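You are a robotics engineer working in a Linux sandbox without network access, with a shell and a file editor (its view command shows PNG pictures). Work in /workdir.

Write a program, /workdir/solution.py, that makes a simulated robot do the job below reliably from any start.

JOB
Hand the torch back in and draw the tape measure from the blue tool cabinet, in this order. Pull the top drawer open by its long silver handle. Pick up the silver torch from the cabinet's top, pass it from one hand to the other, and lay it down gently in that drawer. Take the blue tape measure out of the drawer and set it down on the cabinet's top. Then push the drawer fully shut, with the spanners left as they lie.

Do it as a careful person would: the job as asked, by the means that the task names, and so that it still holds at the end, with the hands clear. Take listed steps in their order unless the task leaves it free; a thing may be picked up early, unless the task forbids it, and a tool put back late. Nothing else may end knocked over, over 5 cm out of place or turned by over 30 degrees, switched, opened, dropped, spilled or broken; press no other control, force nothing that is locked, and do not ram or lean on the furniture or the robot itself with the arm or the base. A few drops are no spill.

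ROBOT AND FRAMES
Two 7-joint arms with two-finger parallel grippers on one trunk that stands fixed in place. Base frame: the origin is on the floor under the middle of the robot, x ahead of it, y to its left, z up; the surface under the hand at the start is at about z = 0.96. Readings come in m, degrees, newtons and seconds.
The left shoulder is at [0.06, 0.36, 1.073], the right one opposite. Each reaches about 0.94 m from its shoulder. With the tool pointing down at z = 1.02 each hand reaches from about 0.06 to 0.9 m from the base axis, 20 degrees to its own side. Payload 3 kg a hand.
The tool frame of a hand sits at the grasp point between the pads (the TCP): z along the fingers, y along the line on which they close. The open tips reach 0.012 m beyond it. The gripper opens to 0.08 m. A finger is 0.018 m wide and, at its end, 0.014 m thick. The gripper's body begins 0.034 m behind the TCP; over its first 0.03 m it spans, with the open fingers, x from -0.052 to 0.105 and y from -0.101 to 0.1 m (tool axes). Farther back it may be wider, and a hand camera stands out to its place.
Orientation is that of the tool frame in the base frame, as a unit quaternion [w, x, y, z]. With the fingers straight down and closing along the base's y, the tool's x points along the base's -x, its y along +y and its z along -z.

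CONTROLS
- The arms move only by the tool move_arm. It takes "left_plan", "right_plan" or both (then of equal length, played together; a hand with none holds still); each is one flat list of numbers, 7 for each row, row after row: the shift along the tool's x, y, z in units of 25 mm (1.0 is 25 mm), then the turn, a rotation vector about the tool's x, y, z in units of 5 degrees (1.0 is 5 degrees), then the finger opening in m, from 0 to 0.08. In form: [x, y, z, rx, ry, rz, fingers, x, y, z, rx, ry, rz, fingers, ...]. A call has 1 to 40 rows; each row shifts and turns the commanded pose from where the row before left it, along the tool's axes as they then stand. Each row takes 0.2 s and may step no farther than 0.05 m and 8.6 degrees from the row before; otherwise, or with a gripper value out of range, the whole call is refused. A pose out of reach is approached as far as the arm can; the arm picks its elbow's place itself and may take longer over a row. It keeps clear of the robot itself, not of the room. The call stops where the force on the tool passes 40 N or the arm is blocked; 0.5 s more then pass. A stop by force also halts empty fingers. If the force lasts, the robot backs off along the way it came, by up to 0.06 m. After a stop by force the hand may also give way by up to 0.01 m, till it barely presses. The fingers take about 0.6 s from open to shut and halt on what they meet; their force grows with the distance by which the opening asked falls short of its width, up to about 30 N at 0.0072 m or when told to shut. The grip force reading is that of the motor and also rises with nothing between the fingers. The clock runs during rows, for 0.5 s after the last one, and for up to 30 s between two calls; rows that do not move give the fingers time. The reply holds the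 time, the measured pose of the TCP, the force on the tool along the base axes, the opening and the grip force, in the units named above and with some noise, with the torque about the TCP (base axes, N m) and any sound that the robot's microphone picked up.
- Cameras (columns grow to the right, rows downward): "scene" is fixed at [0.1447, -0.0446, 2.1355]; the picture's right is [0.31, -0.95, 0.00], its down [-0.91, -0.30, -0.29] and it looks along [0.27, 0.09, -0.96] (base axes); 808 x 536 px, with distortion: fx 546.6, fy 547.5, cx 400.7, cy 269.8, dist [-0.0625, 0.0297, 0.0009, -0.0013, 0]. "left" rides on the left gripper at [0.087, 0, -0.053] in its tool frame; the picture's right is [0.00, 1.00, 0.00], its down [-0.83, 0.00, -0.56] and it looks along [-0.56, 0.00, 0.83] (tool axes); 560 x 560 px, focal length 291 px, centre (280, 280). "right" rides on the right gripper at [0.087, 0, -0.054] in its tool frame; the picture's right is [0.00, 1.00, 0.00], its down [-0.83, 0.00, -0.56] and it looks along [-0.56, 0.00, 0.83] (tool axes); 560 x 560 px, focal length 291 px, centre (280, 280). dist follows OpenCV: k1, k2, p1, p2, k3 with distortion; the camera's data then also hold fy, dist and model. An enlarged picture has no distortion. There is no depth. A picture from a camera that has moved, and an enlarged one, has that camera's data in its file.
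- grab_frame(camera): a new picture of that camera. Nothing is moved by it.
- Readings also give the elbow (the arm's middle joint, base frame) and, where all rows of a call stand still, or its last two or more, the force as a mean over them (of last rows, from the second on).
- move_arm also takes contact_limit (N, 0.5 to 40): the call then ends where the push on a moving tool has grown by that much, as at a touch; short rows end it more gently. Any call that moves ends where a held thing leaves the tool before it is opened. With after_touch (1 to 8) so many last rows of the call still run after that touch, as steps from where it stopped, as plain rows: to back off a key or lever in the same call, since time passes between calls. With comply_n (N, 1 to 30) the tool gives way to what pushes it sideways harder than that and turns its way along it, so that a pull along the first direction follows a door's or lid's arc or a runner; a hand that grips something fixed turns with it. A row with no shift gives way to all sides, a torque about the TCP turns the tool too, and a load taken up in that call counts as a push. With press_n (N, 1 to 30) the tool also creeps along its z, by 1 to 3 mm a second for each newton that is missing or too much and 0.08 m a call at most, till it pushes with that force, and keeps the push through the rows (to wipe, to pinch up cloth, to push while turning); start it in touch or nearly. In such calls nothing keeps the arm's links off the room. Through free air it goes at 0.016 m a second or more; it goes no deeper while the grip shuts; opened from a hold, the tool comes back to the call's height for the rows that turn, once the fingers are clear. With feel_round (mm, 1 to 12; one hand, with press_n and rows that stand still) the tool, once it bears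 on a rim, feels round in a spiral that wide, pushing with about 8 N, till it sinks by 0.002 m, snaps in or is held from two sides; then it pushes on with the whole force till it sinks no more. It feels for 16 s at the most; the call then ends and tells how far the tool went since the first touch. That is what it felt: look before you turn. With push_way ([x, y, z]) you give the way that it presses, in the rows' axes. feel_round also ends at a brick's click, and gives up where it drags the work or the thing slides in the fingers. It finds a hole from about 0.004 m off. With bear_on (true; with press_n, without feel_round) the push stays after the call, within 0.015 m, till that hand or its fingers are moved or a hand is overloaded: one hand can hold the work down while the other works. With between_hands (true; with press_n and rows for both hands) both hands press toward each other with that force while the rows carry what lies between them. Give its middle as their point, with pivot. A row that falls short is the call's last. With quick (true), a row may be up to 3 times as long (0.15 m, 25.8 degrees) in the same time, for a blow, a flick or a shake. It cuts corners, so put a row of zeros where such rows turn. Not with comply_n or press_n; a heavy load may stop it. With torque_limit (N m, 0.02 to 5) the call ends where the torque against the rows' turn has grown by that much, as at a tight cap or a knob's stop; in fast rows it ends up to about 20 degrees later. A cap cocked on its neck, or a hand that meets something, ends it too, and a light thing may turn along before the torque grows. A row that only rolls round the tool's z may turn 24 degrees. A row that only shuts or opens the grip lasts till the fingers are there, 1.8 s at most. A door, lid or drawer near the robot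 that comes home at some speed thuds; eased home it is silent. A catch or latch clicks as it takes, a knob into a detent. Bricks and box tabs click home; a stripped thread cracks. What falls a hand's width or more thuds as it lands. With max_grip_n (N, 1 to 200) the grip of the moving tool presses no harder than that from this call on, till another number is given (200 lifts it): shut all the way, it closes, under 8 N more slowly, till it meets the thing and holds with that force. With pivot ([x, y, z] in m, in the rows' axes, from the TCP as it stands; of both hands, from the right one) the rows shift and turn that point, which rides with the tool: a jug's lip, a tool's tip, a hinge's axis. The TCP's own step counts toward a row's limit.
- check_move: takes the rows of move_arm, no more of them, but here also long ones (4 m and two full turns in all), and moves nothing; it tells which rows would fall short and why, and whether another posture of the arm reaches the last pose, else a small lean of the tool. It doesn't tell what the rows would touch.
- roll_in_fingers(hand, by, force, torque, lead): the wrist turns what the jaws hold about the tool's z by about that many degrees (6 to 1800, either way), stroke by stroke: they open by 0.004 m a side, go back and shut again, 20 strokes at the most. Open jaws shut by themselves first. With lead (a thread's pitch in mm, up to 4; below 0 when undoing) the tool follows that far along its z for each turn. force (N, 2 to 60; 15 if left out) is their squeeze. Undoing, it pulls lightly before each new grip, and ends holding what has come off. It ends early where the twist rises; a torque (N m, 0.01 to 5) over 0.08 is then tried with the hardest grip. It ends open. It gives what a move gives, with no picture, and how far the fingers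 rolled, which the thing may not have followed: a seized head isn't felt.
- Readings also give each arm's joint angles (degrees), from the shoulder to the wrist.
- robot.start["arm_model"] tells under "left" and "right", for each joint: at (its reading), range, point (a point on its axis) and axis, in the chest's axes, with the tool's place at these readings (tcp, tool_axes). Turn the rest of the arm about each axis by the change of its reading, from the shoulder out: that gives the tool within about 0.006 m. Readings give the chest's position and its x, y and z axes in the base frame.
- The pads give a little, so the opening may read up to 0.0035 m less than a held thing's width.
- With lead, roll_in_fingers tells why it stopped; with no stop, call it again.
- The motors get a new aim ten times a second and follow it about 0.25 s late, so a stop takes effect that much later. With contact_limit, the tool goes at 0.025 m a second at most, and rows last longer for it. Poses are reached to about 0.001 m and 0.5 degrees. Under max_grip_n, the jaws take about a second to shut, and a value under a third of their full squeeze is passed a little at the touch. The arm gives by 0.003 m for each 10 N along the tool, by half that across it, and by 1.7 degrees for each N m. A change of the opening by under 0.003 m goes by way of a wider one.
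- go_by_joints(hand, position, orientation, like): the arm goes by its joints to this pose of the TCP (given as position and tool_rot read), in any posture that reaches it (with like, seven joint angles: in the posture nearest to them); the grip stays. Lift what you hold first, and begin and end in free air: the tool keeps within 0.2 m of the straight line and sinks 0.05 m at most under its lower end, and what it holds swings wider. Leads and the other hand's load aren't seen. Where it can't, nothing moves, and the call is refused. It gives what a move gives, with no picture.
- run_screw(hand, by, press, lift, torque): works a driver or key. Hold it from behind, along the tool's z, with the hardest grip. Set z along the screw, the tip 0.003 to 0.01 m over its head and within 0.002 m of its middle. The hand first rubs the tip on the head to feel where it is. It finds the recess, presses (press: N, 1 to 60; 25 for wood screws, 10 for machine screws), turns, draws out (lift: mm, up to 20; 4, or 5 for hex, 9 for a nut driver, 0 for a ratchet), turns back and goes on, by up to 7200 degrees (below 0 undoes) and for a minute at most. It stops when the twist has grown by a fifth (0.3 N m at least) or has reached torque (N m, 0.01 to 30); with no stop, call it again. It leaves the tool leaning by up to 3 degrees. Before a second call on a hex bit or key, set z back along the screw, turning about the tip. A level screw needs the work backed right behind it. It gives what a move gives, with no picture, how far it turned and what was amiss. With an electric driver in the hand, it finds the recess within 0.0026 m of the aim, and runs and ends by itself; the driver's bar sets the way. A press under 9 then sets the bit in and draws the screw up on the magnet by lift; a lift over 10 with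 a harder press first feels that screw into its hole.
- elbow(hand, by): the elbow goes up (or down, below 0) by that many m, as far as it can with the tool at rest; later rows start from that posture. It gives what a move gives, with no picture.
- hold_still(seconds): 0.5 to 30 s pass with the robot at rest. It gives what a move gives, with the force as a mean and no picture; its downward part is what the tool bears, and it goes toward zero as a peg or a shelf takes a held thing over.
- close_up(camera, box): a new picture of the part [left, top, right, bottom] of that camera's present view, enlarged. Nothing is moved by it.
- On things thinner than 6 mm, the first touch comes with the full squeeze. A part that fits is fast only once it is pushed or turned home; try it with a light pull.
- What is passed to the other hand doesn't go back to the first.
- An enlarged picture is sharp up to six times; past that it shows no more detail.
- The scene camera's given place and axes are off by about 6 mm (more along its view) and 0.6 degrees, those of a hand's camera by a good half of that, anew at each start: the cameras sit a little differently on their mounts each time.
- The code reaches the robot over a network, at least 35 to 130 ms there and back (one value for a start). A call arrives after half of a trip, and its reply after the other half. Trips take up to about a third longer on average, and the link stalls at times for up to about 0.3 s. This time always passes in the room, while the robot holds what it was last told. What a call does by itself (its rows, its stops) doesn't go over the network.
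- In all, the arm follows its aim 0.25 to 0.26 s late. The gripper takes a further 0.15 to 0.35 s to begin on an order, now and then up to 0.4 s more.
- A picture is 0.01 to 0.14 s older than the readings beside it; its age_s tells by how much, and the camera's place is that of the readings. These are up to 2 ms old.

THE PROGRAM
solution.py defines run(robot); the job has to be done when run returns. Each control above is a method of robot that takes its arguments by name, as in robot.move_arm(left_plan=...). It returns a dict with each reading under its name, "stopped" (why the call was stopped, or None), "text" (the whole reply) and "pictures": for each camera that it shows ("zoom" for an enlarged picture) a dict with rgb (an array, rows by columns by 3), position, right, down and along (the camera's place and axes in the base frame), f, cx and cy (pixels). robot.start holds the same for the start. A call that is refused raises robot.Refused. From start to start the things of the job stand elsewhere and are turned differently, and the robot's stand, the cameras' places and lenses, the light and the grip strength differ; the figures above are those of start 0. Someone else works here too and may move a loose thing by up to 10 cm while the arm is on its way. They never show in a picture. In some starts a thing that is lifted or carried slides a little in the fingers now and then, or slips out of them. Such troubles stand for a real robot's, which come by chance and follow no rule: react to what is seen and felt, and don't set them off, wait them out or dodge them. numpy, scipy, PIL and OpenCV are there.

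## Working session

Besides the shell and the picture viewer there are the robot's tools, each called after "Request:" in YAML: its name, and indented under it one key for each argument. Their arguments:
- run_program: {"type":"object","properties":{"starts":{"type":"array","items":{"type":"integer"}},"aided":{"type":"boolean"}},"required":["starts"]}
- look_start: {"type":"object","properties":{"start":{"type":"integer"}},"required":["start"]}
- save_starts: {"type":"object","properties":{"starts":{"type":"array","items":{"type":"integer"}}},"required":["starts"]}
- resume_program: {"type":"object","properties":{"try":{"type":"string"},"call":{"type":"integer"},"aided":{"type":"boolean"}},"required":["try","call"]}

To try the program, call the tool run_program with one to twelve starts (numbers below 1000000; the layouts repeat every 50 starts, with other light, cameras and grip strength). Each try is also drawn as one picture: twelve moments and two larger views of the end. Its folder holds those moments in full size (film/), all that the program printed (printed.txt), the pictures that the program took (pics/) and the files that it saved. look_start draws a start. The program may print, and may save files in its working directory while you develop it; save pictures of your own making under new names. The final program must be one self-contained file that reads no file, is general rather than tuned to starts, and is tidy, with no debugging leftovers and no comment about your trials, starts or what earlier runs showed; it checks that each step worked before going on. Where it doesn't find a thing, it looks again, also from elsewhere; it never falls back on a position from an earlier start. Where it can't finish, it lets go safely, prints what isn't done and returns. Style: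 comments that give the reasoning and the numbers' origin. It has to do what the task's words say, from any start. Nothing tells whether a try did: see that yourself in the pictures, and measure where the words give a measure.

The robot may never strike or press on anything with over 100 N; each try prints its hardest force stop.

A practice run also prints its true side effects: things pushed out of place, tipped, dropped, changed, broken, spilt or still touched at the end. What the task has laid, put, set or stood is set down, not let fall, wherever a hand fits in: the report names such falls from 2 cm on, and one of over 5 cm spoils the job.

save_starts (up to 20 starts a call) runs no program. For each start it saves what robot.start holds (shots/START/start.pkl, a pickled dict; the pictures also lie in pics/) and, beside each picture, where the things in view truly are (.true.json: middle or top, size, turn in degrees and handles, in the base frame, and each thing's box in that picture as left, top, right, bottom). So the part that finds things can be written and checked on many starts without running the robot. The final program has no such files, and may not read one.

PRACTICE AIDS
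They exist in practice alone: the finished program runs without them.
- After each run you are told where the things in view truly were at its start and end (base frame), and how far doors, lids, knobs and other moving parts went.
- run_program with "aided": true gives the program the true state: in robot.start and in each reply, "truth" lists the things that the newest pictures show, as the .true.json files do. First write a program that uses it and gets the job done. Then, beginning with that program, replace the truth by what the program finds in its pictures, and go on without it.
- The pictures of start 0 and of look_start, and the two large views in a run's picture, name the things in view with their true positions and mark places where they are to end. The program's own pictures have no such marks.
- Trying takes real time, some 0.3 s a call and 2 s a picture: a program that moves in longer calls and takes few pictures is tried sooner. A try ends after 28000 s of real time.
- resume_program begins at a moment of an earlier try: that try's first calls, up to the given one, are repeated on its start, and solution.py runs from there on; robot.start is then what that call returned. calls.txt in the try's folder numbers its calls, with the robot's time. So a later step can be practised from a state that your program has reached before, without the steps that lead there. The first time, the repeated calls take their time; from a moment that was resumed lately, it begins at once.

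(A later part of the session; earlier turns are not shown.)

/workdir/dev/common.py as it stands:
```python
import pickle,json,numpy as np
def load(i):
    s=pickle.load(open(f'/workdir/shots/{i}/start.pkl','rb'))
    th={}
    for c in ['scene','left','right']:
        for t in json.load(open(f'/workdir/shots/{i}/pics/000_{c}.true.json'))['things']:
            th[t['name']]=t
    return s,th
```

View /workdir/dev/sheet.png

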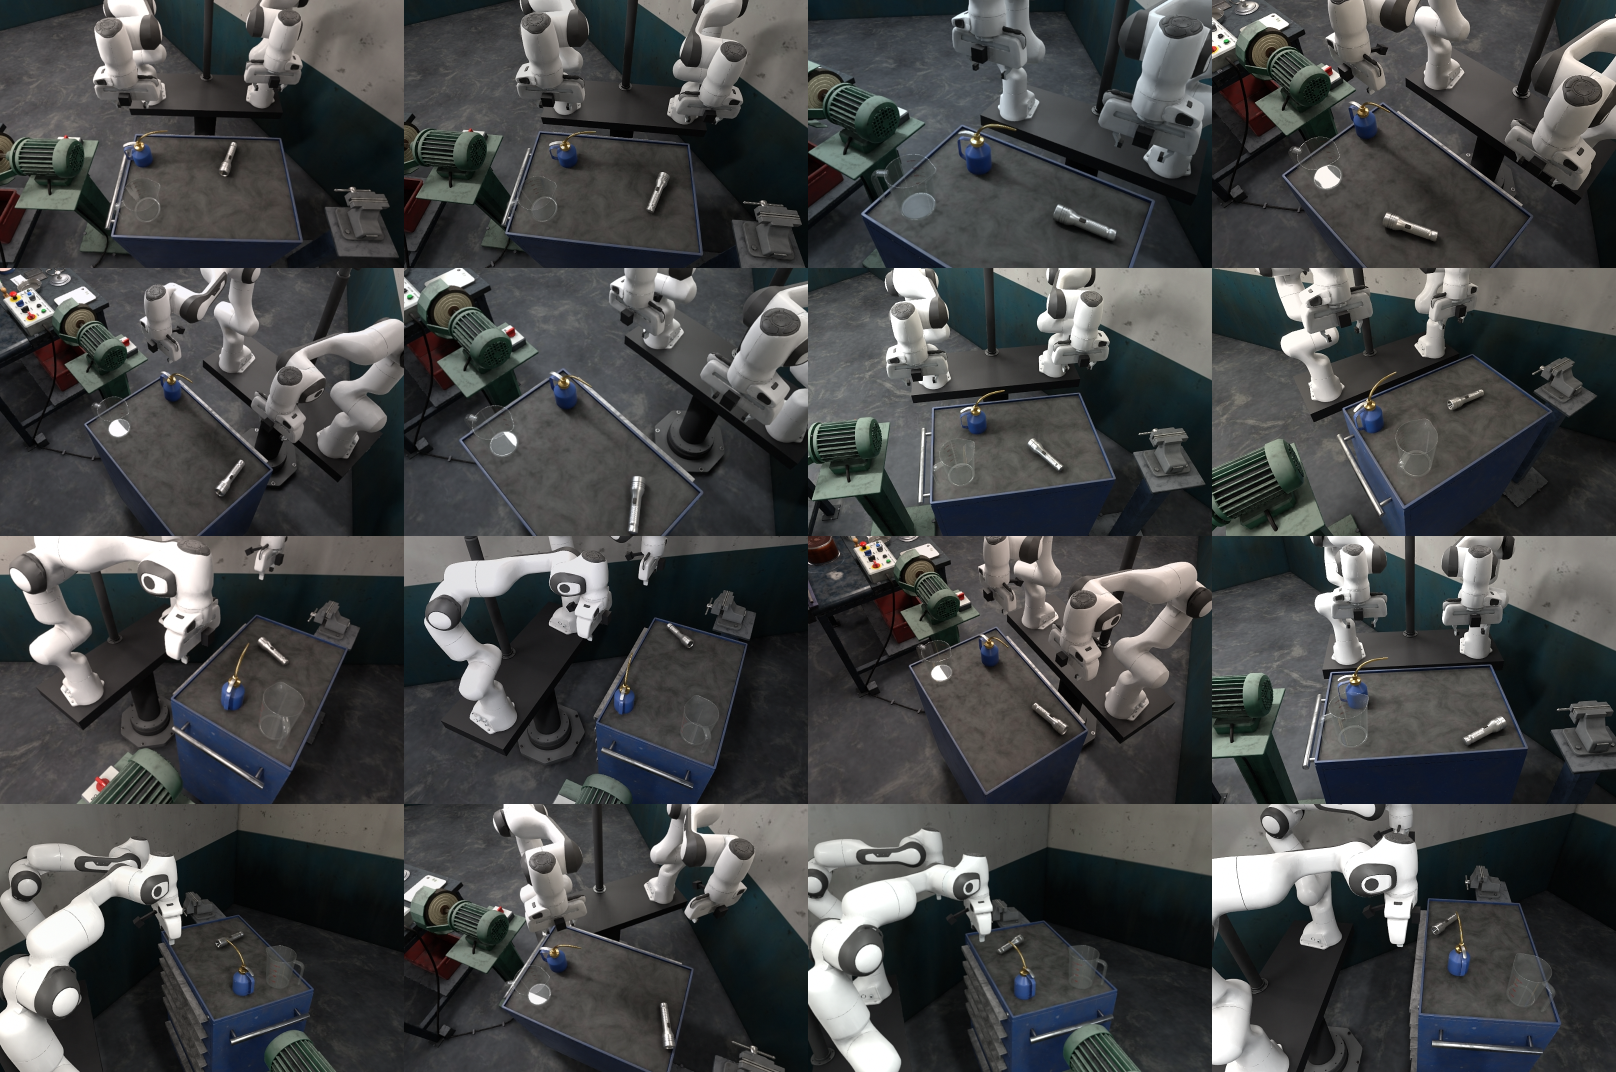

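```bash
cd /workdir/dev; python3 -c "
from common import *
import cv2
a=load(33)[0]['pictures']['scene']['rgb']; b=load(48)[0]['pictures']['scene']['rgb']
g=lambda x:(255*(x/255.)**0.6).astype('uint8')
c=cv2.resize(g(load(19)[0]['pictures']['scene']['rgb'][268:536,250:654]),(808,536),interpolation=cv2.INTER_CUBIC)
d=cv2.resize(g(a[200:468,300:704]),(808,536),interpolation=cv2.INTER_CUBIC)
e=np.hstack([load(48)[0]['pictures'][k]['rgb'] for k in ('right','left')]); e=cv2.resize(e,(808,404)); e=np.vstack([e,np.zeros((132,808,3),'uint8')])
cv2.imwrite('sheet.png',np.vstack([np.hstack([c,d]),np.hstack([b,e])])[...,::-1])
print(load(47)[1]['second tool cabinet drawer']); print(load(48)[0]['left_position'],load(48)[0]['right_position'],load(48)[1])
"
```

```text
{'name': 'second tool cabinet drawer', 'centre': [0.621, 0.01, 0.779], 'handles': [[0.458, 0.01, 0.819]], 'moves': 'slides', 'axis': [-1.0, 0.0, 0.0], 'now': 0.0, 'shut_open': [0.0, 0.375], 'box': [210, 106, 560, 137]}
[0.3849, 0.4907, 1.2878] [0.485, 0.0137, 1.2776] {'top tool cabinet drawer': {'name': 'top tool cabinet drawer', 'centre': [0.503, 0.447, 0.872], 'handles': [[0.387, 0.331, 0.912]], 'moves': 'slides', 'axis': [-0.71, -0.71, 0.0], 'now': 0.0, 'shut_open': [0.0, 0.375], 'box': [344, 57, 560, 261]}, 'torch': {'name': 'torch', 'centre': [0.525, 0.728, 0.982], 'size': [0.167, 0.044, 0.044], 'yaw': -103.0, 'tilt': 0, 'foot_top_z': [0.96, 1.004], 'handles': [[0.529, 0.751, 0.978]]}, 'tool cabinet top': {'name': 'tool cabinet top', 'top': [0.573, 0.516, 0.96], 'size': [0.656, 0.436], 'yaw': -45.0}, 'oil can': {'name': 'oil can', 'centre': [0.614, 0.333, 1.053], 'size': [0.186, 0.078, 0.186], 'yaw': -35.0, 'tilt': 0, 'foot_top_z': [0.96, 1.146], 'handles': [[0.689, 0.281, 1.02]], 'box': [454, 250, 560, 358]}}
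```

View /workdir/dev/sheet.png

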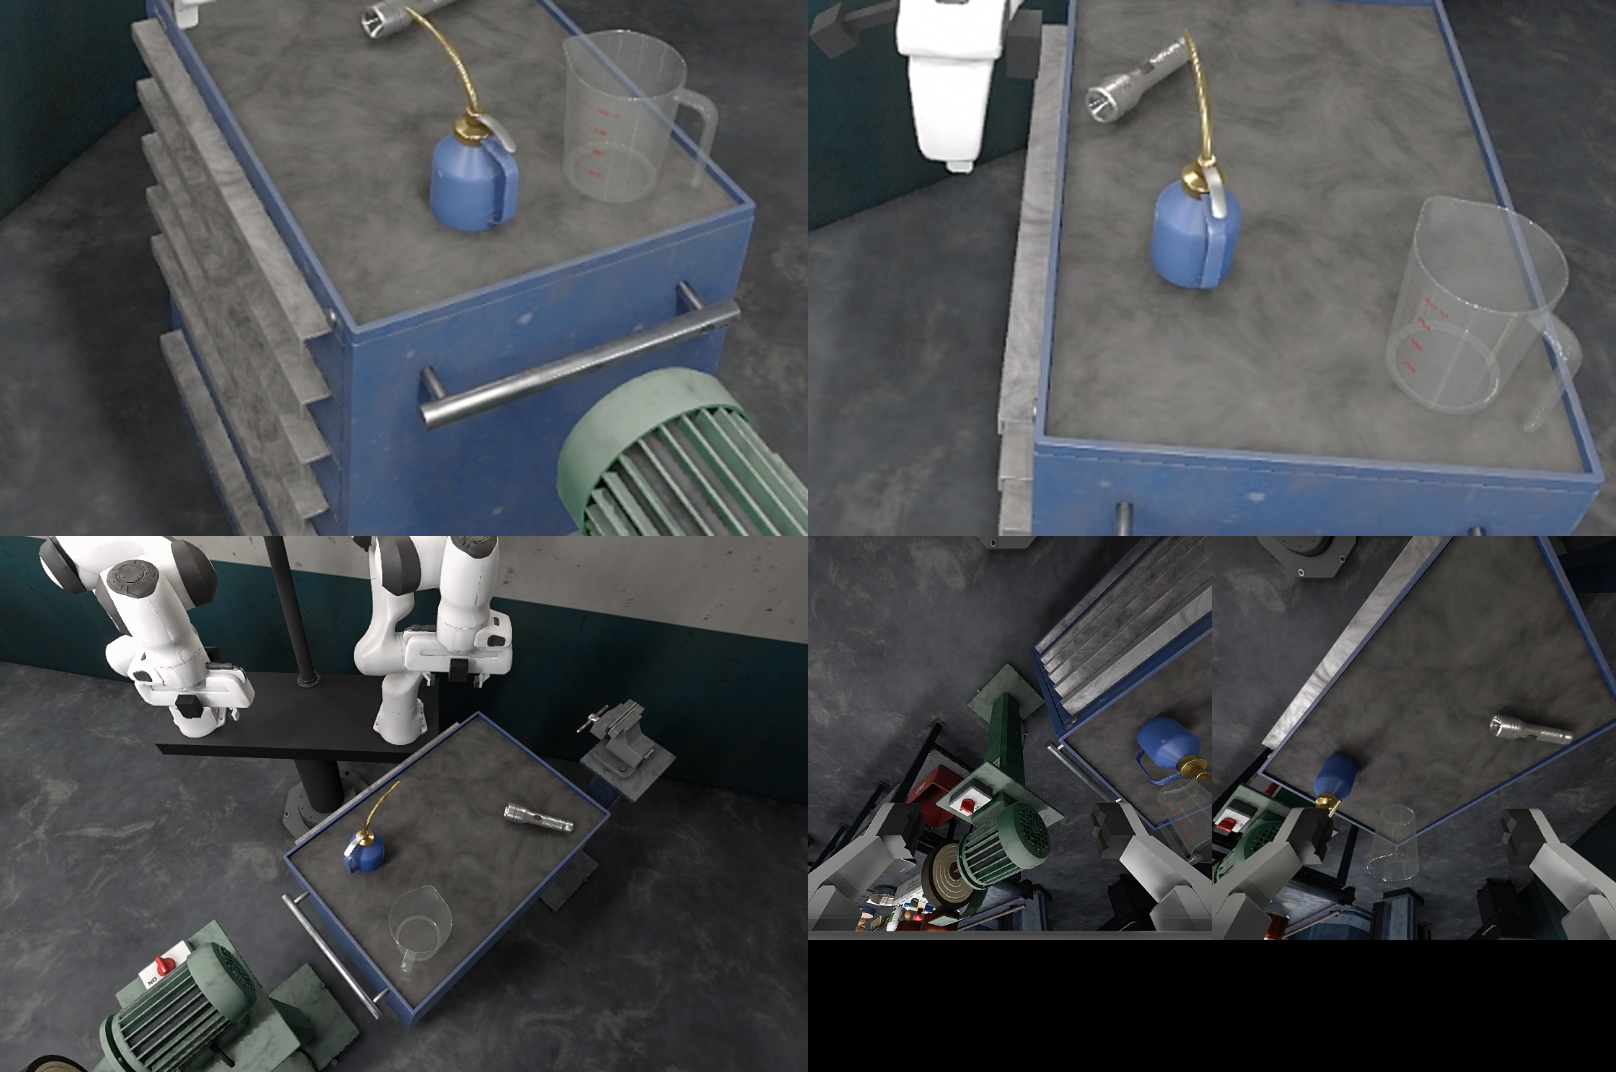

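```bash
cd /workdir; cat > dev/lib0.py <<'E'
import numpy as np, cv2, pickle
from scipy.spatial.transform import Rotation as Rot
def unit(v):
    v=np.asarray(v,float); return v/np.linalg.norm(v)
def frame(z,x):
    z=unit(z); x=np.asarray(x,float); x=unit(x-z*(x@z)); return np.column_stack([x,np.cross(z,x),z])
def quat(R):
    q=Rot.from_matrix(R).as_quat(); return [float(q[3]),float(q[0]),float(q[1]),float(q[2])]
class Bot:
    def __init__(s,robot):
        s.r=robot; s.last=robot.start; s.grip={'left':0.08,'right':0.08}; s.n=0
    def pose(s,h):
        q=s.last[h+'_tool_rot']
        return np.array(s.last[h+'_position']),Rot.from_quat([q[1],q[2],q[3],q[0]]).as_matrix()
    def rows(s,h,way,step=0.04,turn=7):
        p,R=s.pose(h); out=[]
        for w in way:
            p1=np.array(w[0],float); R1=R if w[1] is None else w[1]
            rv=Rot.from_matrix(R.T@R1).as_rotvec()
            n=int(max(1,np.ceil(np.linalg.norm(p1-p)/step),np.ceil(np.degrees(np.linalg.norm(rv))/turn)))
            d=(p1-p)/n
            for i in range(n):
                out.append(list(R.T@d/0.025)+list(np.degrees(rv/n)/5)+[s.grip[h]])
                R=R@Rot.from_rotvec(rv/n).as_matrix()
            p=p1
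        return out
    def go(s,h,*way,step=0.04,turn=7,**kw):
        rows=s.rows(h,way,step,turn)
        for i in range(0,len(rows),40):
            s.last=s.r.move_arm(**{h+'_plan':[float(x) for r in rows[i:i+40] for x in r]},**kw)
            if s.last['stopped']: break
        p,R=s.pose(h)
        print(h,'at',p,'err',np.round(p-np.array(way[-1][0]),4),'F',s.last[h+'_ft_force'],'M',s.last[h+'_moment'],'w',s.last[h+'_gripper_width'],'q',s.last[h+'_joint angles'],'stop',s.last['stopped'])
        return s.last
    def setgrip(s,h,w,n=3,**kw):
        s.grip[h]=w
        s.last=s.r.move_arm(**{h+'_plan':[0,0,0,0,0,0,w]*n},**kw)
        print(h,'grip',s.last[h+'_gripper_width'],s.last[h+'_grip_force'],'F',s.last[h+'_ft_force'],'M',s.last[h+'_moment'],s.last[h+'_position'],s.last['stopped'])
    def check(s,h,*way):
        rows=s.rows(h,way,0.3,60)
        r=s.r.check_move(**{h+'_plan':[float(x) for r in rows for x in r]})
        print('check',r['text']); return r
    def snap(s,cam,name,box=None):
        r=s.r.grab_frame(camera=cam) if box is None else s.r.close_up(camera=cam,box=box)
        p=r['pictures'][cam if box is None else 'zoom']
        pickle.dump(p,open(name+'.pkl','wb')); cv2.imwrite(name+'.png',p['rgb'][...,::-1]); return p
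E
cat dev/lib0.py > solution.py; cat >> solution.py <<'E'
def run(robot):
    b=Bot(robot)
    print(robot.start.get('truth'))
    r=b.go('left',([0.42,0.42,1.15],frame([0,0,-1],[-1,1,0])))
    print(r['text']); print(list(r.keys()), list(r['pictures'].keys()))
    b.go('left',([0.42,0.42,1.05],frame([0,-0.6,-1],[0,1,0])),([0.42,0.41,0.90],frame([0,-0.8,-1],[0,1,0])))
    b.snap('left','side1')
    p=b.snap('left','side1z',[180,80,380,280]); print({k:v for k,v in p.items() if k!='rgb'},p['rgb'].shape)
    b.go('left',([0.40,0.41,0.86],frame([0,-1.4,-1],[0,1,0])))
    b.snap('left','side2')
    b.check('right',([0.35,-0.1,1.1],frame([1,0,-1],[0,-1,0])),([0.38,-0.1,0.912],frame([1,0,0],[0,-1,0])),([0.15,-0.1,0.912],None))
    b.check('right',([0.35,-0.1,1.1],frame([1,0,-1],[0,1,0])),([0.38,-0.1,0.912],frame([1,0,0],[0,1,0])),([0.15,-0.1,0.912],None))
    b.check('right',([0.35,-0.1,1.1],frame([0,0,-1],[0,1,0])),([0.38,-0.1,0.912],None),([0.15,-0.1,0.912],None))
E
```

```text
(no output)
```

Request:
run_program:
  starts: [0]
  aided: true

```text
start 0: the program ran to its end; ended at 7 s after 9 calls; force stops 0; side effects: none; picture: runs/004_start0/film.png
truly, at the start (base frame, m): top tool cabinet drawer middle [0.571, 0.01, 0.872], slid to 0.0 (shut 0.0, open 0.375); torch middle [0.739, 0.178, 0.982], turned -106.0 degrees; tool cabinet top top [0.67, 0.01, 0.96], turned -90.0 degrees; oil can middle [0.57, -0.23, 1.053], turned -80.0 degrees; measuring jug middle [0.8, -0.23, 1.032], turned -60.0 degrees
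truly, at the end (base frame, m): top tool cabinet drawer middle [0.571, 0.01, 0.872], slid to 0.0 (shut 0.0, open 0.375); torch middle [0.739, 0.178, 0.982], turned -106.0 degrees; tool cabinet top top [0.67, 0.01, 0.96], turned -90.0 degrees; oil can middle [0.57, -0.23, 1.053], turned -80.0 degrees; vice screw bar middle [0.665, 0.65, 0.896], turned to 0.0 degrees (shut 0.0, open 200.0); vice jaw middle [0.74, 0.65, 0.92], slid to 0.0 (shut 0.0, open 0.08); measuring jug middle [0.8, -0.23, 1.032], turned -60.0 degrees; second tool cabinet drawer middle [0.571, 0.01, 0.779], slid to 0.0 (shut 0.0, open 0.375)
truly, parts that move: top tool cabinet drawer slides from 0 (shut) to 375 (open) mm: 0 at the start, 0 to 0 on the way, 0 at the end; vice screw bar turns from 0 (shut) to 200 (open) degrees: 0 at the start, 0 to 0 on the way, 0 at the end; vice jaw slides from 0 (shut) to 80 (open) mm: 0 at the start, 0 to 0 on the way, 0 at the end; second tool cabinet drawer slides from 0 (shut) to 375 (open) mm: 0 at the start, 0 to 0 on the way, 0 at the end
[0.186, 0.078, 0.186], 'yaw': -80.0, 'tilt': 0, 'foot_top_z': [0.96, 1.146], 'handles': [[0.586, -0.32, 1.02]]}, {'name': 'measuring jug', 'centre': [0.8, -0.23, 1.032], 'size': [0.173, 0.12, 0.145], 'yaw': -60.0, 'tilt': 0, 'foot_top_z': [0.96, 1.105], 'handles': [[0.84, -0.3, 1.04]]}]
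left at [0.4189 0.4209 1.1495] err [-0.0011  0.0009 -0.0005] F [0.0, -0.7, 0.4] M [0.03, 0.0, 0.01] w 0.0799 q [6.7, -36.5, -13.2, 140.6, -8.1, 75.3, -47.3] stop None
time_s: 2.0
left_position: [0.4189, 0.4209, 1.1495]
left_tool_rot: [0.0, 0.386, 0.922, 0.0]
left_ft_force: [0.0, -0.7, 0.4]
left_moment: [0.03, 0.0, 0.01]
left_gripper_width: 0.0799
left_grip_force: 0.1
left_joint angles: [6.7, -36.5, -13.2, 140.6, -8.1, 75.3, -47.3]
left_elbow: [-0.061, 0.3935, 1.3746]
right_position: [0.4481, -0.1864, 1.2815]
right_tool_rot: [0.0, 0.0, 1.0, 0.0]
right_ft_force: [-0.3, -0.2, -1.2]
right_moment: [0.03, -0.01, 0.01]
right_gripper_width: 0.08
right_grip_force: 0.1
right_joint angles: [13.2, -22.8, 8.4, 111.0, 3.2, 91.5, 21.1]
right_elbow: [0.0101, -0.3575, 1.393]
left joints allow a turn about the tool's z of: [210.0, -230.0]
chest position: [0.0002, -0.0004, 1.0729]
chest axes: [[1.0, 0.0001, -0.0001], [-0.0001, 1.0, 0.0002], [0.0001, -0.0002, 1.0]]
['stopped', 'text', 'time_s', 'left_position', 'left_tool_rot', 'left_ft_force', 'left_moment', 'left_gripper_width', 'left_grip_force', 'left_joint angles', 'left_elbow', 'right_position', 'right_tool_rot', 'right_ft_force', 'right_moment', 'right_gripper_width', 'right_grip_force', 'right_joint angles', 'right_elbow', "left joints allow a turn about the tool's z of", 'chest position', 'chest axes', 'truth', 'pictures'] []
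left at [0.4214 0.4106 0.9007] err [0.0014 0.0006 0.0007] F [0.6, 0.5, 0.8] M [0.01, 0.0, -0.01] w 0.0799 q [52.8, -14.2, -75.9, 153.7, 30.1, 48.8, -134.4] stop None
{'position': array([0.4217, 0.5111, 0.8884]), 'right': array([ 1.0e+00,  6.7e-03, -7.0e-04]), 'down': array([ 0.0026, -0.2937,  0.9558]), 'along': array([ 0.0062, -0.9558, -0.2938]), 'f': 815.6, 'cx': 280.0, 'cy': 560.0, 'age_s': 0.096} (560, 560, 3)
left at [0.3999 0.4094 0.8607] err [-0.0001 -0.0006  0.0007] F [-0.2, -0.9, 0.2] M [0.02, 0.02, 0.04] w 0.0799 q [79.2, -24.5, -111.4, 151.4, 29.9, 52.9, -143.4] stop None
check every row is in reach
check right hand would fall short: row 4 (row 4: joint 5, 6 at its end (1 is at the shoulder); short by 0.093 m and 0.0 degrees; another posture of the arm reaches the last pose)
check every row is in reach
```

```bash
cd /workdir; ls -R runs/004_start0 | head -60; cat runs/004_start0/calls.txt | cut -c1-200; cat > dev/sheet.py <<'E'
import sys,cv2,numpy as np
# usage: sheet.py cols size gamma files...
cols=int(sys.argv[1]); sz=int(sys.argv[2]); g=float(sys.argv[3]); ims=[]
for f in sys.argv[4:]:
    im=cv2.imread(f); s=sz/max(im.shape[:2]); im=cv2.resize(im,None,fx=s,fy=s,interpolation=cv2.INTER_AREA if s<1 else cv2.INTER_CUBIC)
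    im=(255*(im/255.)**g).astype('uint8')
    cv2.putText(im,'/'.join(f.split('/')[-3:])[-40:],(3,12),0,0.4,(0,255,255),1); ims.append(im)
H=max(i.shape[0] for i in ims); W=max(i.shape[1] for i in ims)
rows=(len(ims)+cols-1)//cols; out=np.zeros((rows*H,cols*W,3),'uint8')
for k,i in enumerate(ims): out[k//cols*H:k//cols*H+i.shape[0],k%cols*W:k%cols*W+i.shape[1]]=i
cv2.imwrite('/workdir/dev/sheet.png',out)
E
cd runs/004_start0; python3 ../../dev/sheet.py 3 560 0.6 $(find . -name 'side*.png' | sort)
```

```text
runs/004_start0:
calls.txt
film
film.png
pics
printed.txt
side1.pkl
side1.png
side1z.pkl
side1z.png
side2.pkl
side2.png
solution.py

runs/004_start0/film:
00_0s.png
01_0s.png
02_0s.png
03_5s.png
04_5s.png
05_5s.png
06_5s.png
07_5s.png
08_5s.png
09_7s.png
10_7s.png
11_7s.png

runs/004_start0/pics:
000_left.json
000_left.png
000_right.json
000_right.png
000_scene.json
000_scene.png
004_left.json
004_left.png
005_zoom.json
005_zoom.png
007_left.json
007_left.png
1 2.0 s move_arm
2 5.1 s move_arm
3 5.1 s grab_frame
4 5.2 s close_up
5 6.3 s move_arm
6 6.4 s grab_frame
7 6.5 s check_move
8 6.6 s check_move
9 6.6 s check_move
```

View /workdir/dev/sheet.png

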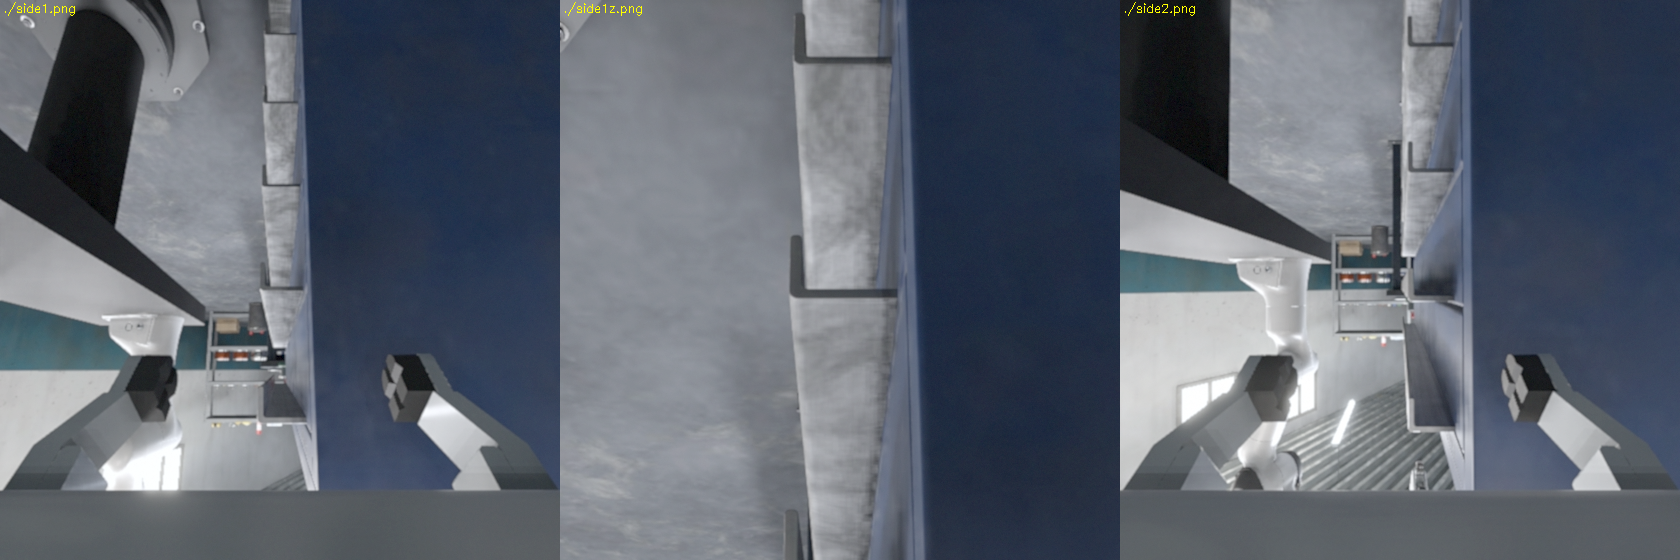

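```bash
cd /workdir/runs/004_start0; python3 -c "
import cv2,numpy as np
a=cv2.imread('side1.png')[370:440,245:325]; b=cv2.imread('side2.png')[380:450,275:355]
o=np.hstack([cv2.resize(x,None,fx=8,fy=8,interpolation=cv2.INTER_CUBIC) for x in (a,b)])
cv2.imwrite('../../dev/sheet.png',(255*(o/255.)**0.6).astype('uint8'))
"; cat pics/004_left.json pics/007_left.json pics/005_zoom.json
```

```text
{"position": [0.4219, 0.511, 0.8882], "right": [1.0, 0.0066, -0.0008], "down": [0.0027, -0.2934, 0.9559], "along": [0.0061, -0.9559, -0.2935], "f": 291.3, "cx": 280.0, "cy": 280.0, "age_s": 0.116}{"position": [0.4004, 0.5034, 0.8211], "right": [1.0, 0.0035, -0.0005], "down": [0.0006, -0.024, 0.9997], "along": [0.0035, -0.9997, -0.024], "f": 291.3, "cx": 280.0, "cy": 280.0, "age_s": 0.104}{"position": [0.4217, 0.5111, 0.8884], "right": [1.0, 0.0067, -0.0007], "down": [0.0026, -0.2937, 0.9558], "along": [0.0062, -0.9558, -0.2938], "f": 815.6, "cx": 280.0, "cy": 560.0, "age_s": 0.096}
```

View /workdir/dev/sheet.png

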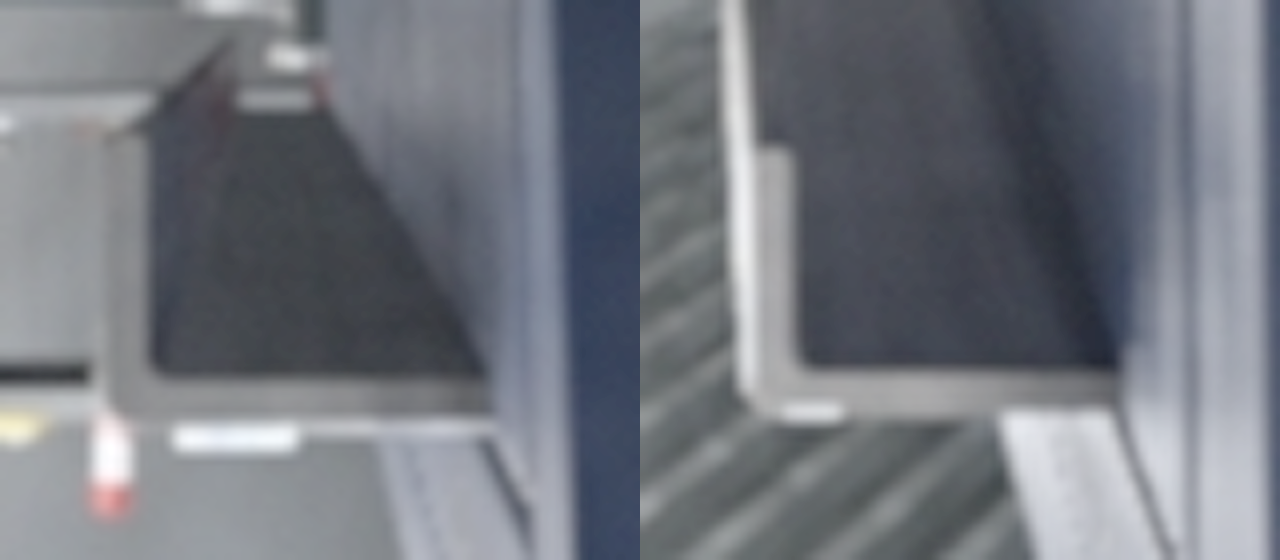

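```bash
cd /workdir/runs/004_start0; cat > ../../dev/tri.py <<'E'
import json,numpy as np
def ray(c,u,v):
    d=np.array(c['along'])+np.array(c['right'])*(u-c['cx'])/c['f']+np.array(c['down'])*(v-c['cy'])/c['f']; return np.array(c['position']),d/np.linalg.norm(d)
def tri(*rs):
    A=np.zeros((3,3));b=np.zeros(3)
    for o,d in rs:
        M=np.eye(3)-np.outer(d,d);A+=M;b+=M@o
    return np.linalg.solve(A,b)
E
PYTHONPATH=../../dev python3 -c "
from tri import *
a=json.load(open('pics/004_left.json'));b=json.load(open('pics/007_left.json'))
for n,p,q in [('outer top',(105,418),(755,412)),('lip bottom outer',(105,135),(757,145)),('lip bottom inner',(150,135),(795,145)),('root top',(495,418),(1118,410)),('root under',(492,375),(1116,368))]:
    print(n,tri(ray(a,245+p[0]/8,370+p[1]/8),ray(b,275+(q[0]-640)/8,380+q[1]/8)).round(4))
"
```

```text
outer top [0.4082 0.2969 0.9221]
lip bottom outer [0.408  0.295  0.8998]
lip bottom inner [0.4117 0.2945 0.8999]
root top [0.4406 0.296  0.9223]
root under [0.4405 0.2951 0.9192]
```

```bash
cd /workdir; cat dev/lib0.py > solution.py; cat >> solution.py <<'E'
def T(b,name):
    for t in b.last.get('truth',[]):
        if t['name']==name: return t
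def run(robot):
    b=Bot(robot)
    h=np.array(T(b,'top tool cabinet drawer')['handles'][0])
    Rh=frame([1,0,0],[0,-1,0])
    y=h[1]-0.08
    b.grip['right']=0.06
    b.go('right',([h[0]-0.08,y,1.1],frame([1,0,-1],[0,-1,0])),([h[0]-0.06,y,0.912],Rh))
    b.snap('right','h0')
    b.go('right',([h[0]+0.004,y,0.912],Rh),contact_limit=8)
    b.snap('right','h1')
    b.setgrip('right',0.0,4)
    b.snap('right','h2')
    for d in [0.005,0.01,0.02,0.04,0.08,0.14,0.2,0.25]:
        b.go('right',([h[0]+0.004-d,y,0.912],Rh),step=0.015)
    b.snap('scene','s1')
    b.setgrip('right',0.06,3)
    b.go('left',([0.33,0.05,1.2],frame([-0.5,0,-1],[-1,0,0])))
    b.snap('left','d1')
    print(b.last['truth'])
E
```

```text
(no output)
```

Request:
run_program:
  starts: [0]
  aided: true

```text
start 0: the program ran to its end; ended at 26 s after 18 calls; force stops 2, the hardest at 46 N; side effects: none; picture: runs/005_start0/film.png
truly, at the start (base frame, m): top tool cabinet drawer middle [0.571, 0.01, 0.872], slid to 0.0 (shut 0.0, open 0.375); torch middle [0.739, 0.178, 0.982], turned -106.0 degrees; tool cabinet top top [0.67, 0.01, 0.96], turned -90.0 degrees; oil can middle [0.57, -0.23, 1.053], turned -80.0 degrees; measuring jug middle [0.8, -0.23, 1.032], turned -60.0 degrees
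truly, at the end (base frame, m): top tool cabinet drawer middle [0.32, 0.01, 0.872], slid to 0.2515 (shut 0.0, open 0.375); torch middle [0.739, 0.178, 0.982], turned -106.0 degrees; top tool cabinet drawer inside top [0.409, 0.01, 0.852], turned -90.0 degrees; tool cabinet top top [0.67, 0.01, 0.96], turned -90.0 degrees; spanner middle [0.41, -0.157, 0.856], turned 0.0 degrees; spanner middle [0.417, 0.01, 0.856], turned 0.0 degrees; spanner middle [0.407, 0.177, 0.856], turned -3.0 degrees; oil can middle [0.57, -0.23, 1.053], turned -80.0 degrees
truly, parts that move: top tool cabinet drawer slides from 0 (shut) to 375 (open) mm: 0 at the start, 0 to 251.5 on the way, 251.5 at the end; second tool cabinet drawer slides from 0 (shut) to 375 (open) mm: 0 at the start, 0 to 0 on the way, 0 at the end; third tool cabinet drawer slides from 0 (shut) to 375 (open) mm: 0 at the start, 0 to 0 on the way, 0 at the end; fourth tool cabinet drawer slides from 0 (shut) to 375 (open) mm: 0 at the start, 0 to 0 on the way, 0 at the end
4 ] F [4.4, -6.6, 27.9] M [-0.12, 0.41, 0.21] w 0.0239 q [48.5, 12.3, 27.2, 159.9, -105.2, 93.3, 79.8] stop None
right at [ 0.2859 -0.0701  0.916 ] err [ 0.0139 -0.0001  0.004 ] F [1.4, 0.7, 0.1] M [-0.04, -0.17, 0.07] w 0.0239 q [52.7, 12.1, 32.3, 161.1, -96.4, 95.7, 80.8] stop stopped in row 5 (right hand): the force on the tool passed its limit at 41 N (the readings are from after the stop); the commanded pose is now the measured one
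right at [ 0.2136 -0.0703  0.916 ] err [ 0.0016 -0.0003  0.004 ] F [2.6, -0.8, 24.3] M [-0.15, 0.43, -0.08] w 0.0239 q [59.8, 14.5, 39.8, 159.7, -82.4, 100.8, 82.3] stop None
right at [ 0.1618 -0.0701  0.916 ] err [-0.0002 -0.0001  0.004 ] F [3.0, -5.0, 33.5] M [-0.05, 0.14, -0.3] w 0.0239 q [64.9, 17.4, 44.2, 156.9, -73.8, 104.9, 83.6] stop None
right grip 0.0599 0.0 F [-0.2, -0.6, 0.2] M [0.01, 0.01, -0.01] [0.1617, -0.0701, 0.916] None
left at [0.3284 0.0506 1.2015] err [-0.0016  0.0006  0.0015] F [-0.9, 0.4, 0.1] M [-0.02, 0.02, 0.02] w 0.0799 q [16.7, -15.4, 20.2, 113.7, 20.8, 102.8, 35.8] stop None
[{'name': 'top tool cabinet drawer', 'centre': [0.32, 0.01, 0.872], 'handles': [[0.156, 0.01, 0.912]], 'moves': 'slides', 'axis': [-1.0, 0.0, 0.0], 'now': 0.2515, 'shut_open': [0.0, 0.375]}, {'name': 'torch', 'centre': [0.739, 0.178, 0.982], 'size': [0.167, 0.044, 0.044], 'yaw': -106.0, 'tilt': 0, 'foot_top_z': [0.96, 1.004], 'handles': [[0.745, 0.2, 0.978]]}, {'name': 'top tool cabinet drawer inside', 'top': [0.409, 0.01, 0.852], 'size': [0.6, 0.402], 'yaw': -90.0}, {'name': 'tool cabinet top', 'top': [0.67, 0.01, 0.96], 'size': [0.656, 0.436], 'yaw': -90.0}, {'name': 'spanner', 'centre': [0.41, -0.157, 0.856], 'size': [0.174, 0.03, 0.009], 'yaw': 0.0, 'tilt': 1, 'foot_top_z': [0.85, 0.861], 'handles': [[0.41, -0.157, 0.856]]}, {'name': 'spanner', 'centre': [0.417, 0.01, 0.856], 'size': [0.174, 0.03, 0.009], 'yaw': 0.0, 'tilt': 1, 'foot_top_z': [0.85, 0.861], 'handles': [[0.418, 0.009, 0.856]]}, {'name': 'spanner', 'centre': [0.407, 0.177, 0.856], 'size': [0.174, 0.03, 0.009], 'yaw': -3.0, 'tilt': 1, 'foot_top_z': [0.85, 0.861], 'handles': [[0.408, 0.176, 0.856]]}, {'name': 'second tool cabinet drawer', 'centre': [0.571, 0.01, 0.779], 'handles': [[0.408, 0.01, 0.819]],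 'moves': 'slides', 'axis': [-1.0, 0.0, 0.0], 'now': 0.0, 'shut_open': [0.0, 0.375]}, {'name': 'oil can', 'centre': [0.57, -0.23, 1.053], 'size': [0.186, 0.078, 0.186], 'yaw': -80.0, 'tilt': 0, 'foot_top_z': [0.96, 1.146], 'handles': [[0.586, -0.32, 1.02]]}]
```

```bash
cd /workdir/runs/005_start0; head -12 printed.txt | cut -c1-260; python3 ../../dev/sheet.py 3 540 0.7 h0.png h1.png h2.png s1.png d1.png film/11*
```

```text
right at [ 0.3473 -0.0699  0.9114] err [-0.0007  0.0001 -0.0006] F [0.0, 0.1, -0.1] M [-0.02, 0.0, -0.04] w 0.0601 q [47.6, 13.4, 25.3, 159.3, -108.5, 92.9, 80.0] stop None
right at [ 0.4132 -0.07    0.9128] err [0.0012 0.     0.0008] F [0.7, 0.6, 0.8] M [0.03, 0.02, -0.01] w 0.0601 q [42.1, 14.7, 19.1, 155.3, -119.8, 89.0, 78.2] stop None
right grip 0.0239 29.9 F [-0.1, -1.5, 10.9] M [-0.06, 0.35, 0.12] [0.4131, -0.0699, 0.916] None
right at [ 0.412  -0.0702  0.9161] err [ 0.005  -0.0002  0.0041] F [9.7, -2.7, 22.5] M [-0.24, 0.41, 0.09] w 0.0239 q [42.1, 14.0, 19.3, 155.6, -119.3, 88.8, 78.0] stop None
right at [ 0.4025 -0.0702  0.916 ] err [ 0.0005 -0.0002  0.004 ] F [8.6, -4.1, 35.7] M [-0.4, 0.31, 0.2] w 0.0239 q [42.8, 13.7, 20.2, 156.2, -117.7, 89.4, 78.3] stop None
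right at [ 0.4016 -0.0699  0.916 ] err [0.0096 0.0001 0.004 ] F [1.3, -0.8, 0.4] M [0.03, -0.36, -0.03] w 0.0239 q [42.9, 13.6, 20.3, 156.3, -117.5, 89.3, 78.2] stop stopped in row 1 (right hand): the force on the tool passed its limit at 46 N (the readings ar
right at [ 0.3726 -0.07    0.9158] err [0.0006 0.     0.0038] F [1.8, -4.1, 14.5] M [-0.16, 0.46, 0.3] w 0.0239 q [45.2, 13.0, 23.1, 158.1, -112.5, 91.2, 79.0] stop None
right at [ 0.3327 -0.07    0.916 ] err [0.0007 0.     0.004 ] F [4.4, -6.6, 27.9] M [-0.12, 0.41, 0.21] w 0.0239 q [48.5, 12.3, 27.2, 159.9, -105.2, 93.3, 79.8] stop None
right at [ 0.2859 -0.0701  0.916 ] err [ 0.0139 -0.0001  0.004 ] F [1.4, 0.7, 0.1] M [-0.04, -0.17, 0.07] w 0.0239 q [52.7, 12.1, 32.3, 161.1, -96.4, 95.7, 80.8] stop stopped in row 5 (right hand): the force on the tool passed its limit at 41 N (the readings a
right at [ 0.2136 -0.0703  0.916 ] err [ 0.0016 -0.0003  0.004 ] F [2.6, -0.8, 24.3] M [-0.15, 0.43, -0.08] w 0.0239 q [59.8, 14.5, 39.8, 159.7, -82.4, 100.8, 82.3] stop None
right at [ 0.1618 -0.0701  0.916 ] err [-0.0002 -0.0001  0.004 ] F [3.0, -5.0, 33.5] M [-0.05, 0.14, -0.3] w 0.0239 q [64.9, 17.4, 44.2, 156.9, -73.8, 104.9, 83.6] stop None
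right grip 0.0599 0.0 F [-0.2, -0.6, 0.2] M [0.01, 0.01, -0.01] [0.1617, -0.0701, 0.916] None
```

View /workdir/dev/sheet.png

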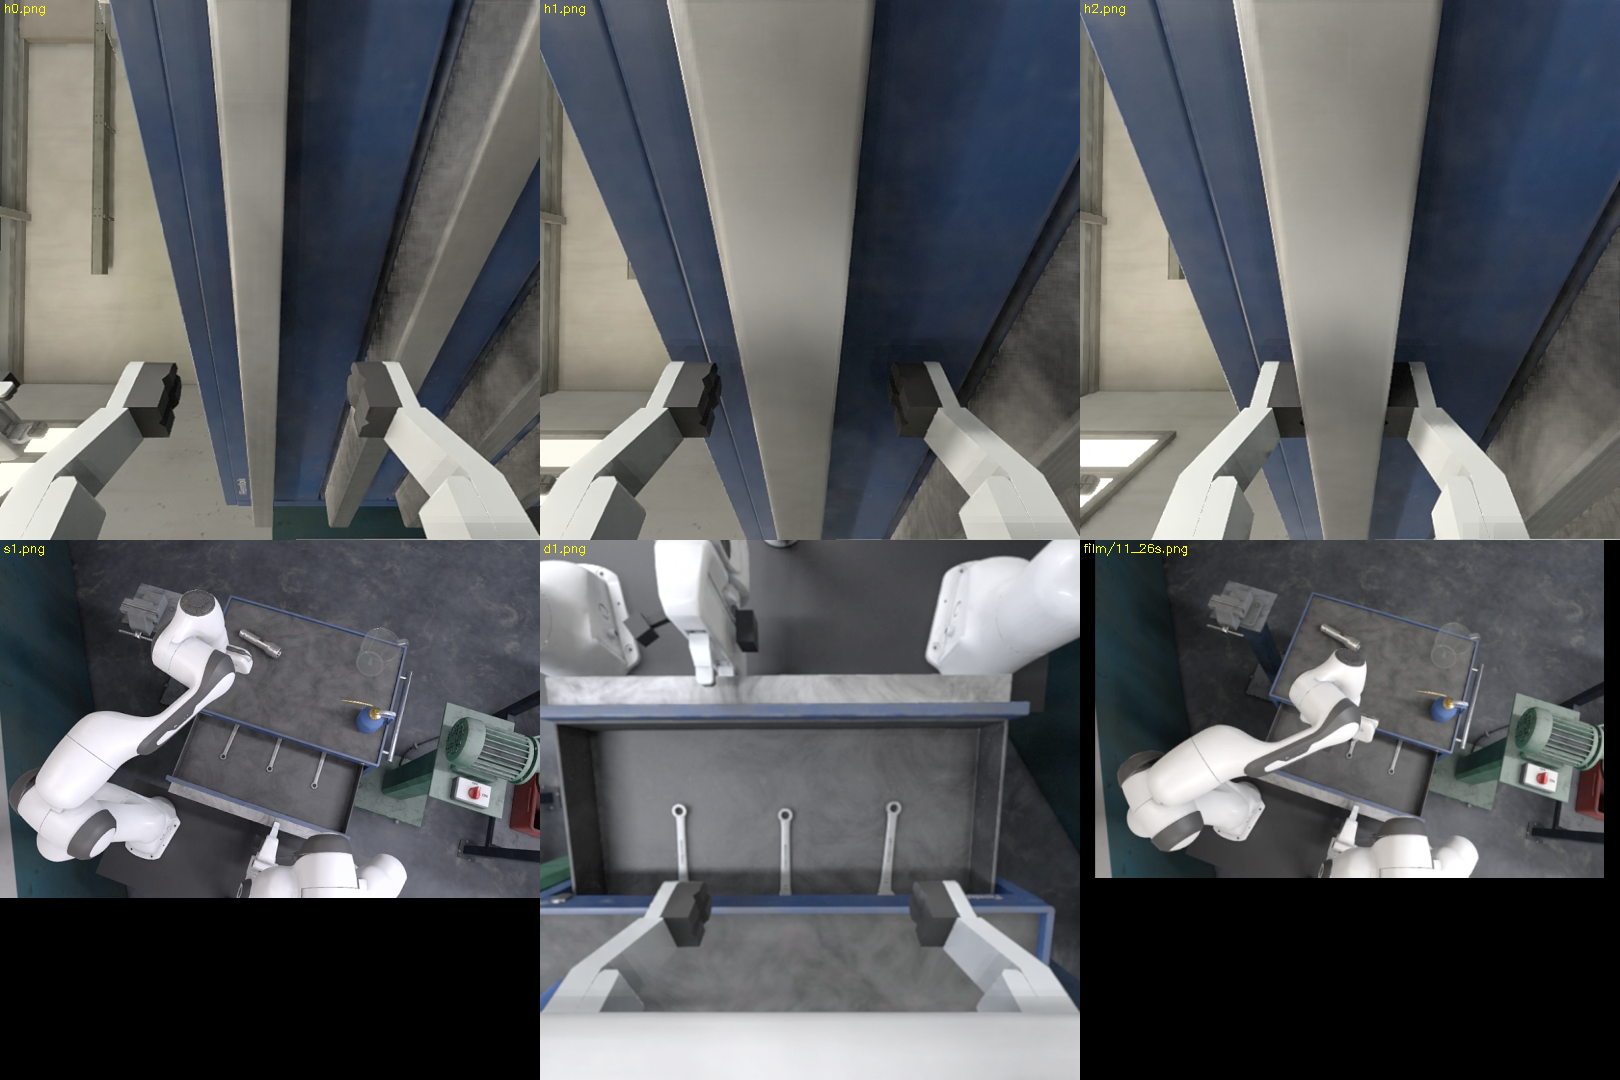

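```bash
cd /workdir; cat runs/005_start0/calls.txt | tail -5; python3 - <<'E'
s=open('dev/lib0.py').read()
s=s.replace("s.n=0\n","s.n=0; s.cmd={h:s.pose(h) for h in ('left','right')}\n")
s=s.replace("p,R=s.pose(h); out=[]","p,R=s.cmd[h]; out=[]")
s=s.replace("        return out\n","        s.end=(p,R)\n        return out\n")
s=s.replace("        p,R=s.pose(h)\n        print","        p,R=s.pose(h); s.cmd[h]=(p,R) if s.last['stopped'] else s.end\n        print")
open('dev/lib0.py','w').write(s+'''
def T(b,name):
    for t in b.last.get('truth',[]):
        if t['name']==name: return t
''')
E
cat dev/lib0.py > solution.py; cat >> solution.py <<'E'
def run(robot):
    b=Bot(robot); b.grip['right']=0.06
    b.go('left',([0.33,0.12,1.1],frame([0.1,0,-1],[-1,0,0])),([0.30,0.12,0.96],frame([0.3,0,-1],[-1,0,0])))
    b.snap('left','d1')
    print(T(b,'tape measure'))
    print([t['name'] for t in b.last['truth']])
E
```

```text
14 21.8 s move_arm
15 21.8 s grab_frame
16 24.0 s move_arm
17 26.2 s move_arm
18 26.3 s grab_frame
```

Request:
resume_program:
  try: "005_start0"
  call: 17
  aided: true

```text
start 0: the program ran to its end; ended at 29 s after 2 calls; force stops 2, the hardest at 48 N; side effects: none; picture: runs/006_start0/film.png
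truly, at the start (base frame, m): top tool cabinet drawer middle [0.571, 0.01, 0.872], slid to 0.0 (shut 0.0, open 0.375); torch middle [0.739, 0.178, 0.982], turned -106.0 degrees; tool cabinet top top [0.67, 0.01, 0.96], turned -90.0 degrees; oil can middle [0.57, -0.23, 1.053], turned -80.0 degrees; measuring jug middle [0.8, -0.23, 1.032], turned -60.0 degrees
truly, at the end (base frame, m): top tool cabinet drawer middle [0.319, 0.01, 0.872], slid to 0.2525 (shut 0.0, open 0.375); torch middle [0.739, 0.178, 0.982], turned -106.0 degrees; top tool cabinet drawer inside top [0.409, 0.01, 0.852], turned -90.0 degrees; tape measure middle [0.532, -0.073, 0.886], turned 78.0 degrees; tool cabinet top top [0.67, 0.01, 0.96], turned -90.0 degrees; spanner middle [0.406, 0.177, 0.856], turned -3.0 degrees; spanner middle [0.416, 0.01, 0.856], turned 0.0 degrees; spanner middle [0.409, -0.157, 0.856], turned 0.0 degrees
truly, parts that move: top tool cabinet drawer slides from 0 (shut) to 375 (open) mm: 0 at the start, 0 to 252.5 on the way, 252.5 at the end; second tool cabinet drawer slides from 0 (shut) to 375 (open) mm: 0 at the start, 0 to 0 on the way, 0 at the end; third tool cabinet drawer slides from 0 (shut) to 375 (open) mm: 0 at the start, 0 to 0 on the way, 0 at the end; fourth tool cabinet drawer slides from 0 (shut) to 375 (open) mm: 0 at the start, 0 to 0 on the way, 0 at the end
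left at [0.3001 0.1198 0.96  ] err [ 0.0001 -0.0002  0.    ] F [0.3, 0.6, 0.7] M [0.04, 0.04, 0.02] w 0.0799 q [19.9, -37.3, 37.1, 171.4, 16.5, 30.3, 39.4] stop None
None
['top tool cabinet drawer', 'torch', 'top tool cabinet drawer inside', 'tool cabinet top', 'second tool cabinet drawer', 'third tool cabinet drawer']
```

View /workdir/runs/006_start0/d1.png

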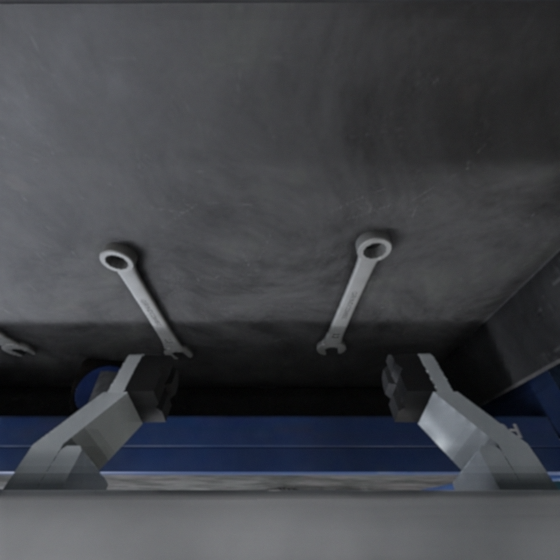

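```bash
cd /workdir; cat dev/lib0.py > solution.py; cat >> solution.py <<'E'
import io,contextlib
def run(robot):
  with contextlib.redirect_stdout(io.StringIO()) as log:
    b=Bot(robot)
    top=np.array(T(b,'tool cabinet top')['top'])
    h=np.array([top[0]-0.262,top[1],0.916])
    Rh=frame([1,0,0],[0,-1,0])
    y=min(h[1]-0.05,0.0)
    b.grip['right']=0.06
    b.go('right',([h[0]-0.08,y,1.22],None),([h[0]-0.08,y,1.1],frame([1,0,-1],[0,-1,0])),([h[0]-0.04,y,0.916],Rh))
    b.go('right',([h[0]+0.004,y,0.916],Rh),contact_limit=8)
    b.setgrip('right',0.0,4)
    xe=max(0.15,h[0]-0.36)
    b.go('right',([xe,y,0.916],Rh),step=0.01)
    b.setgrip('right',0.06,3)
    b.go('left',([0.33,h[1]+0.1,1.25],None),([xe+0.17,h[1]+0.03,1.02],frame([0.1,0,-1],[-1,0,0])))
    b.snap('left','d1')
  open('log.txt','w').write(log.getvalue())
  t=T(b,'tape measure'); d=T(b,'top tool cabinet drawer')
  print(d['now'],t)
E
```

```text
(no output)
```

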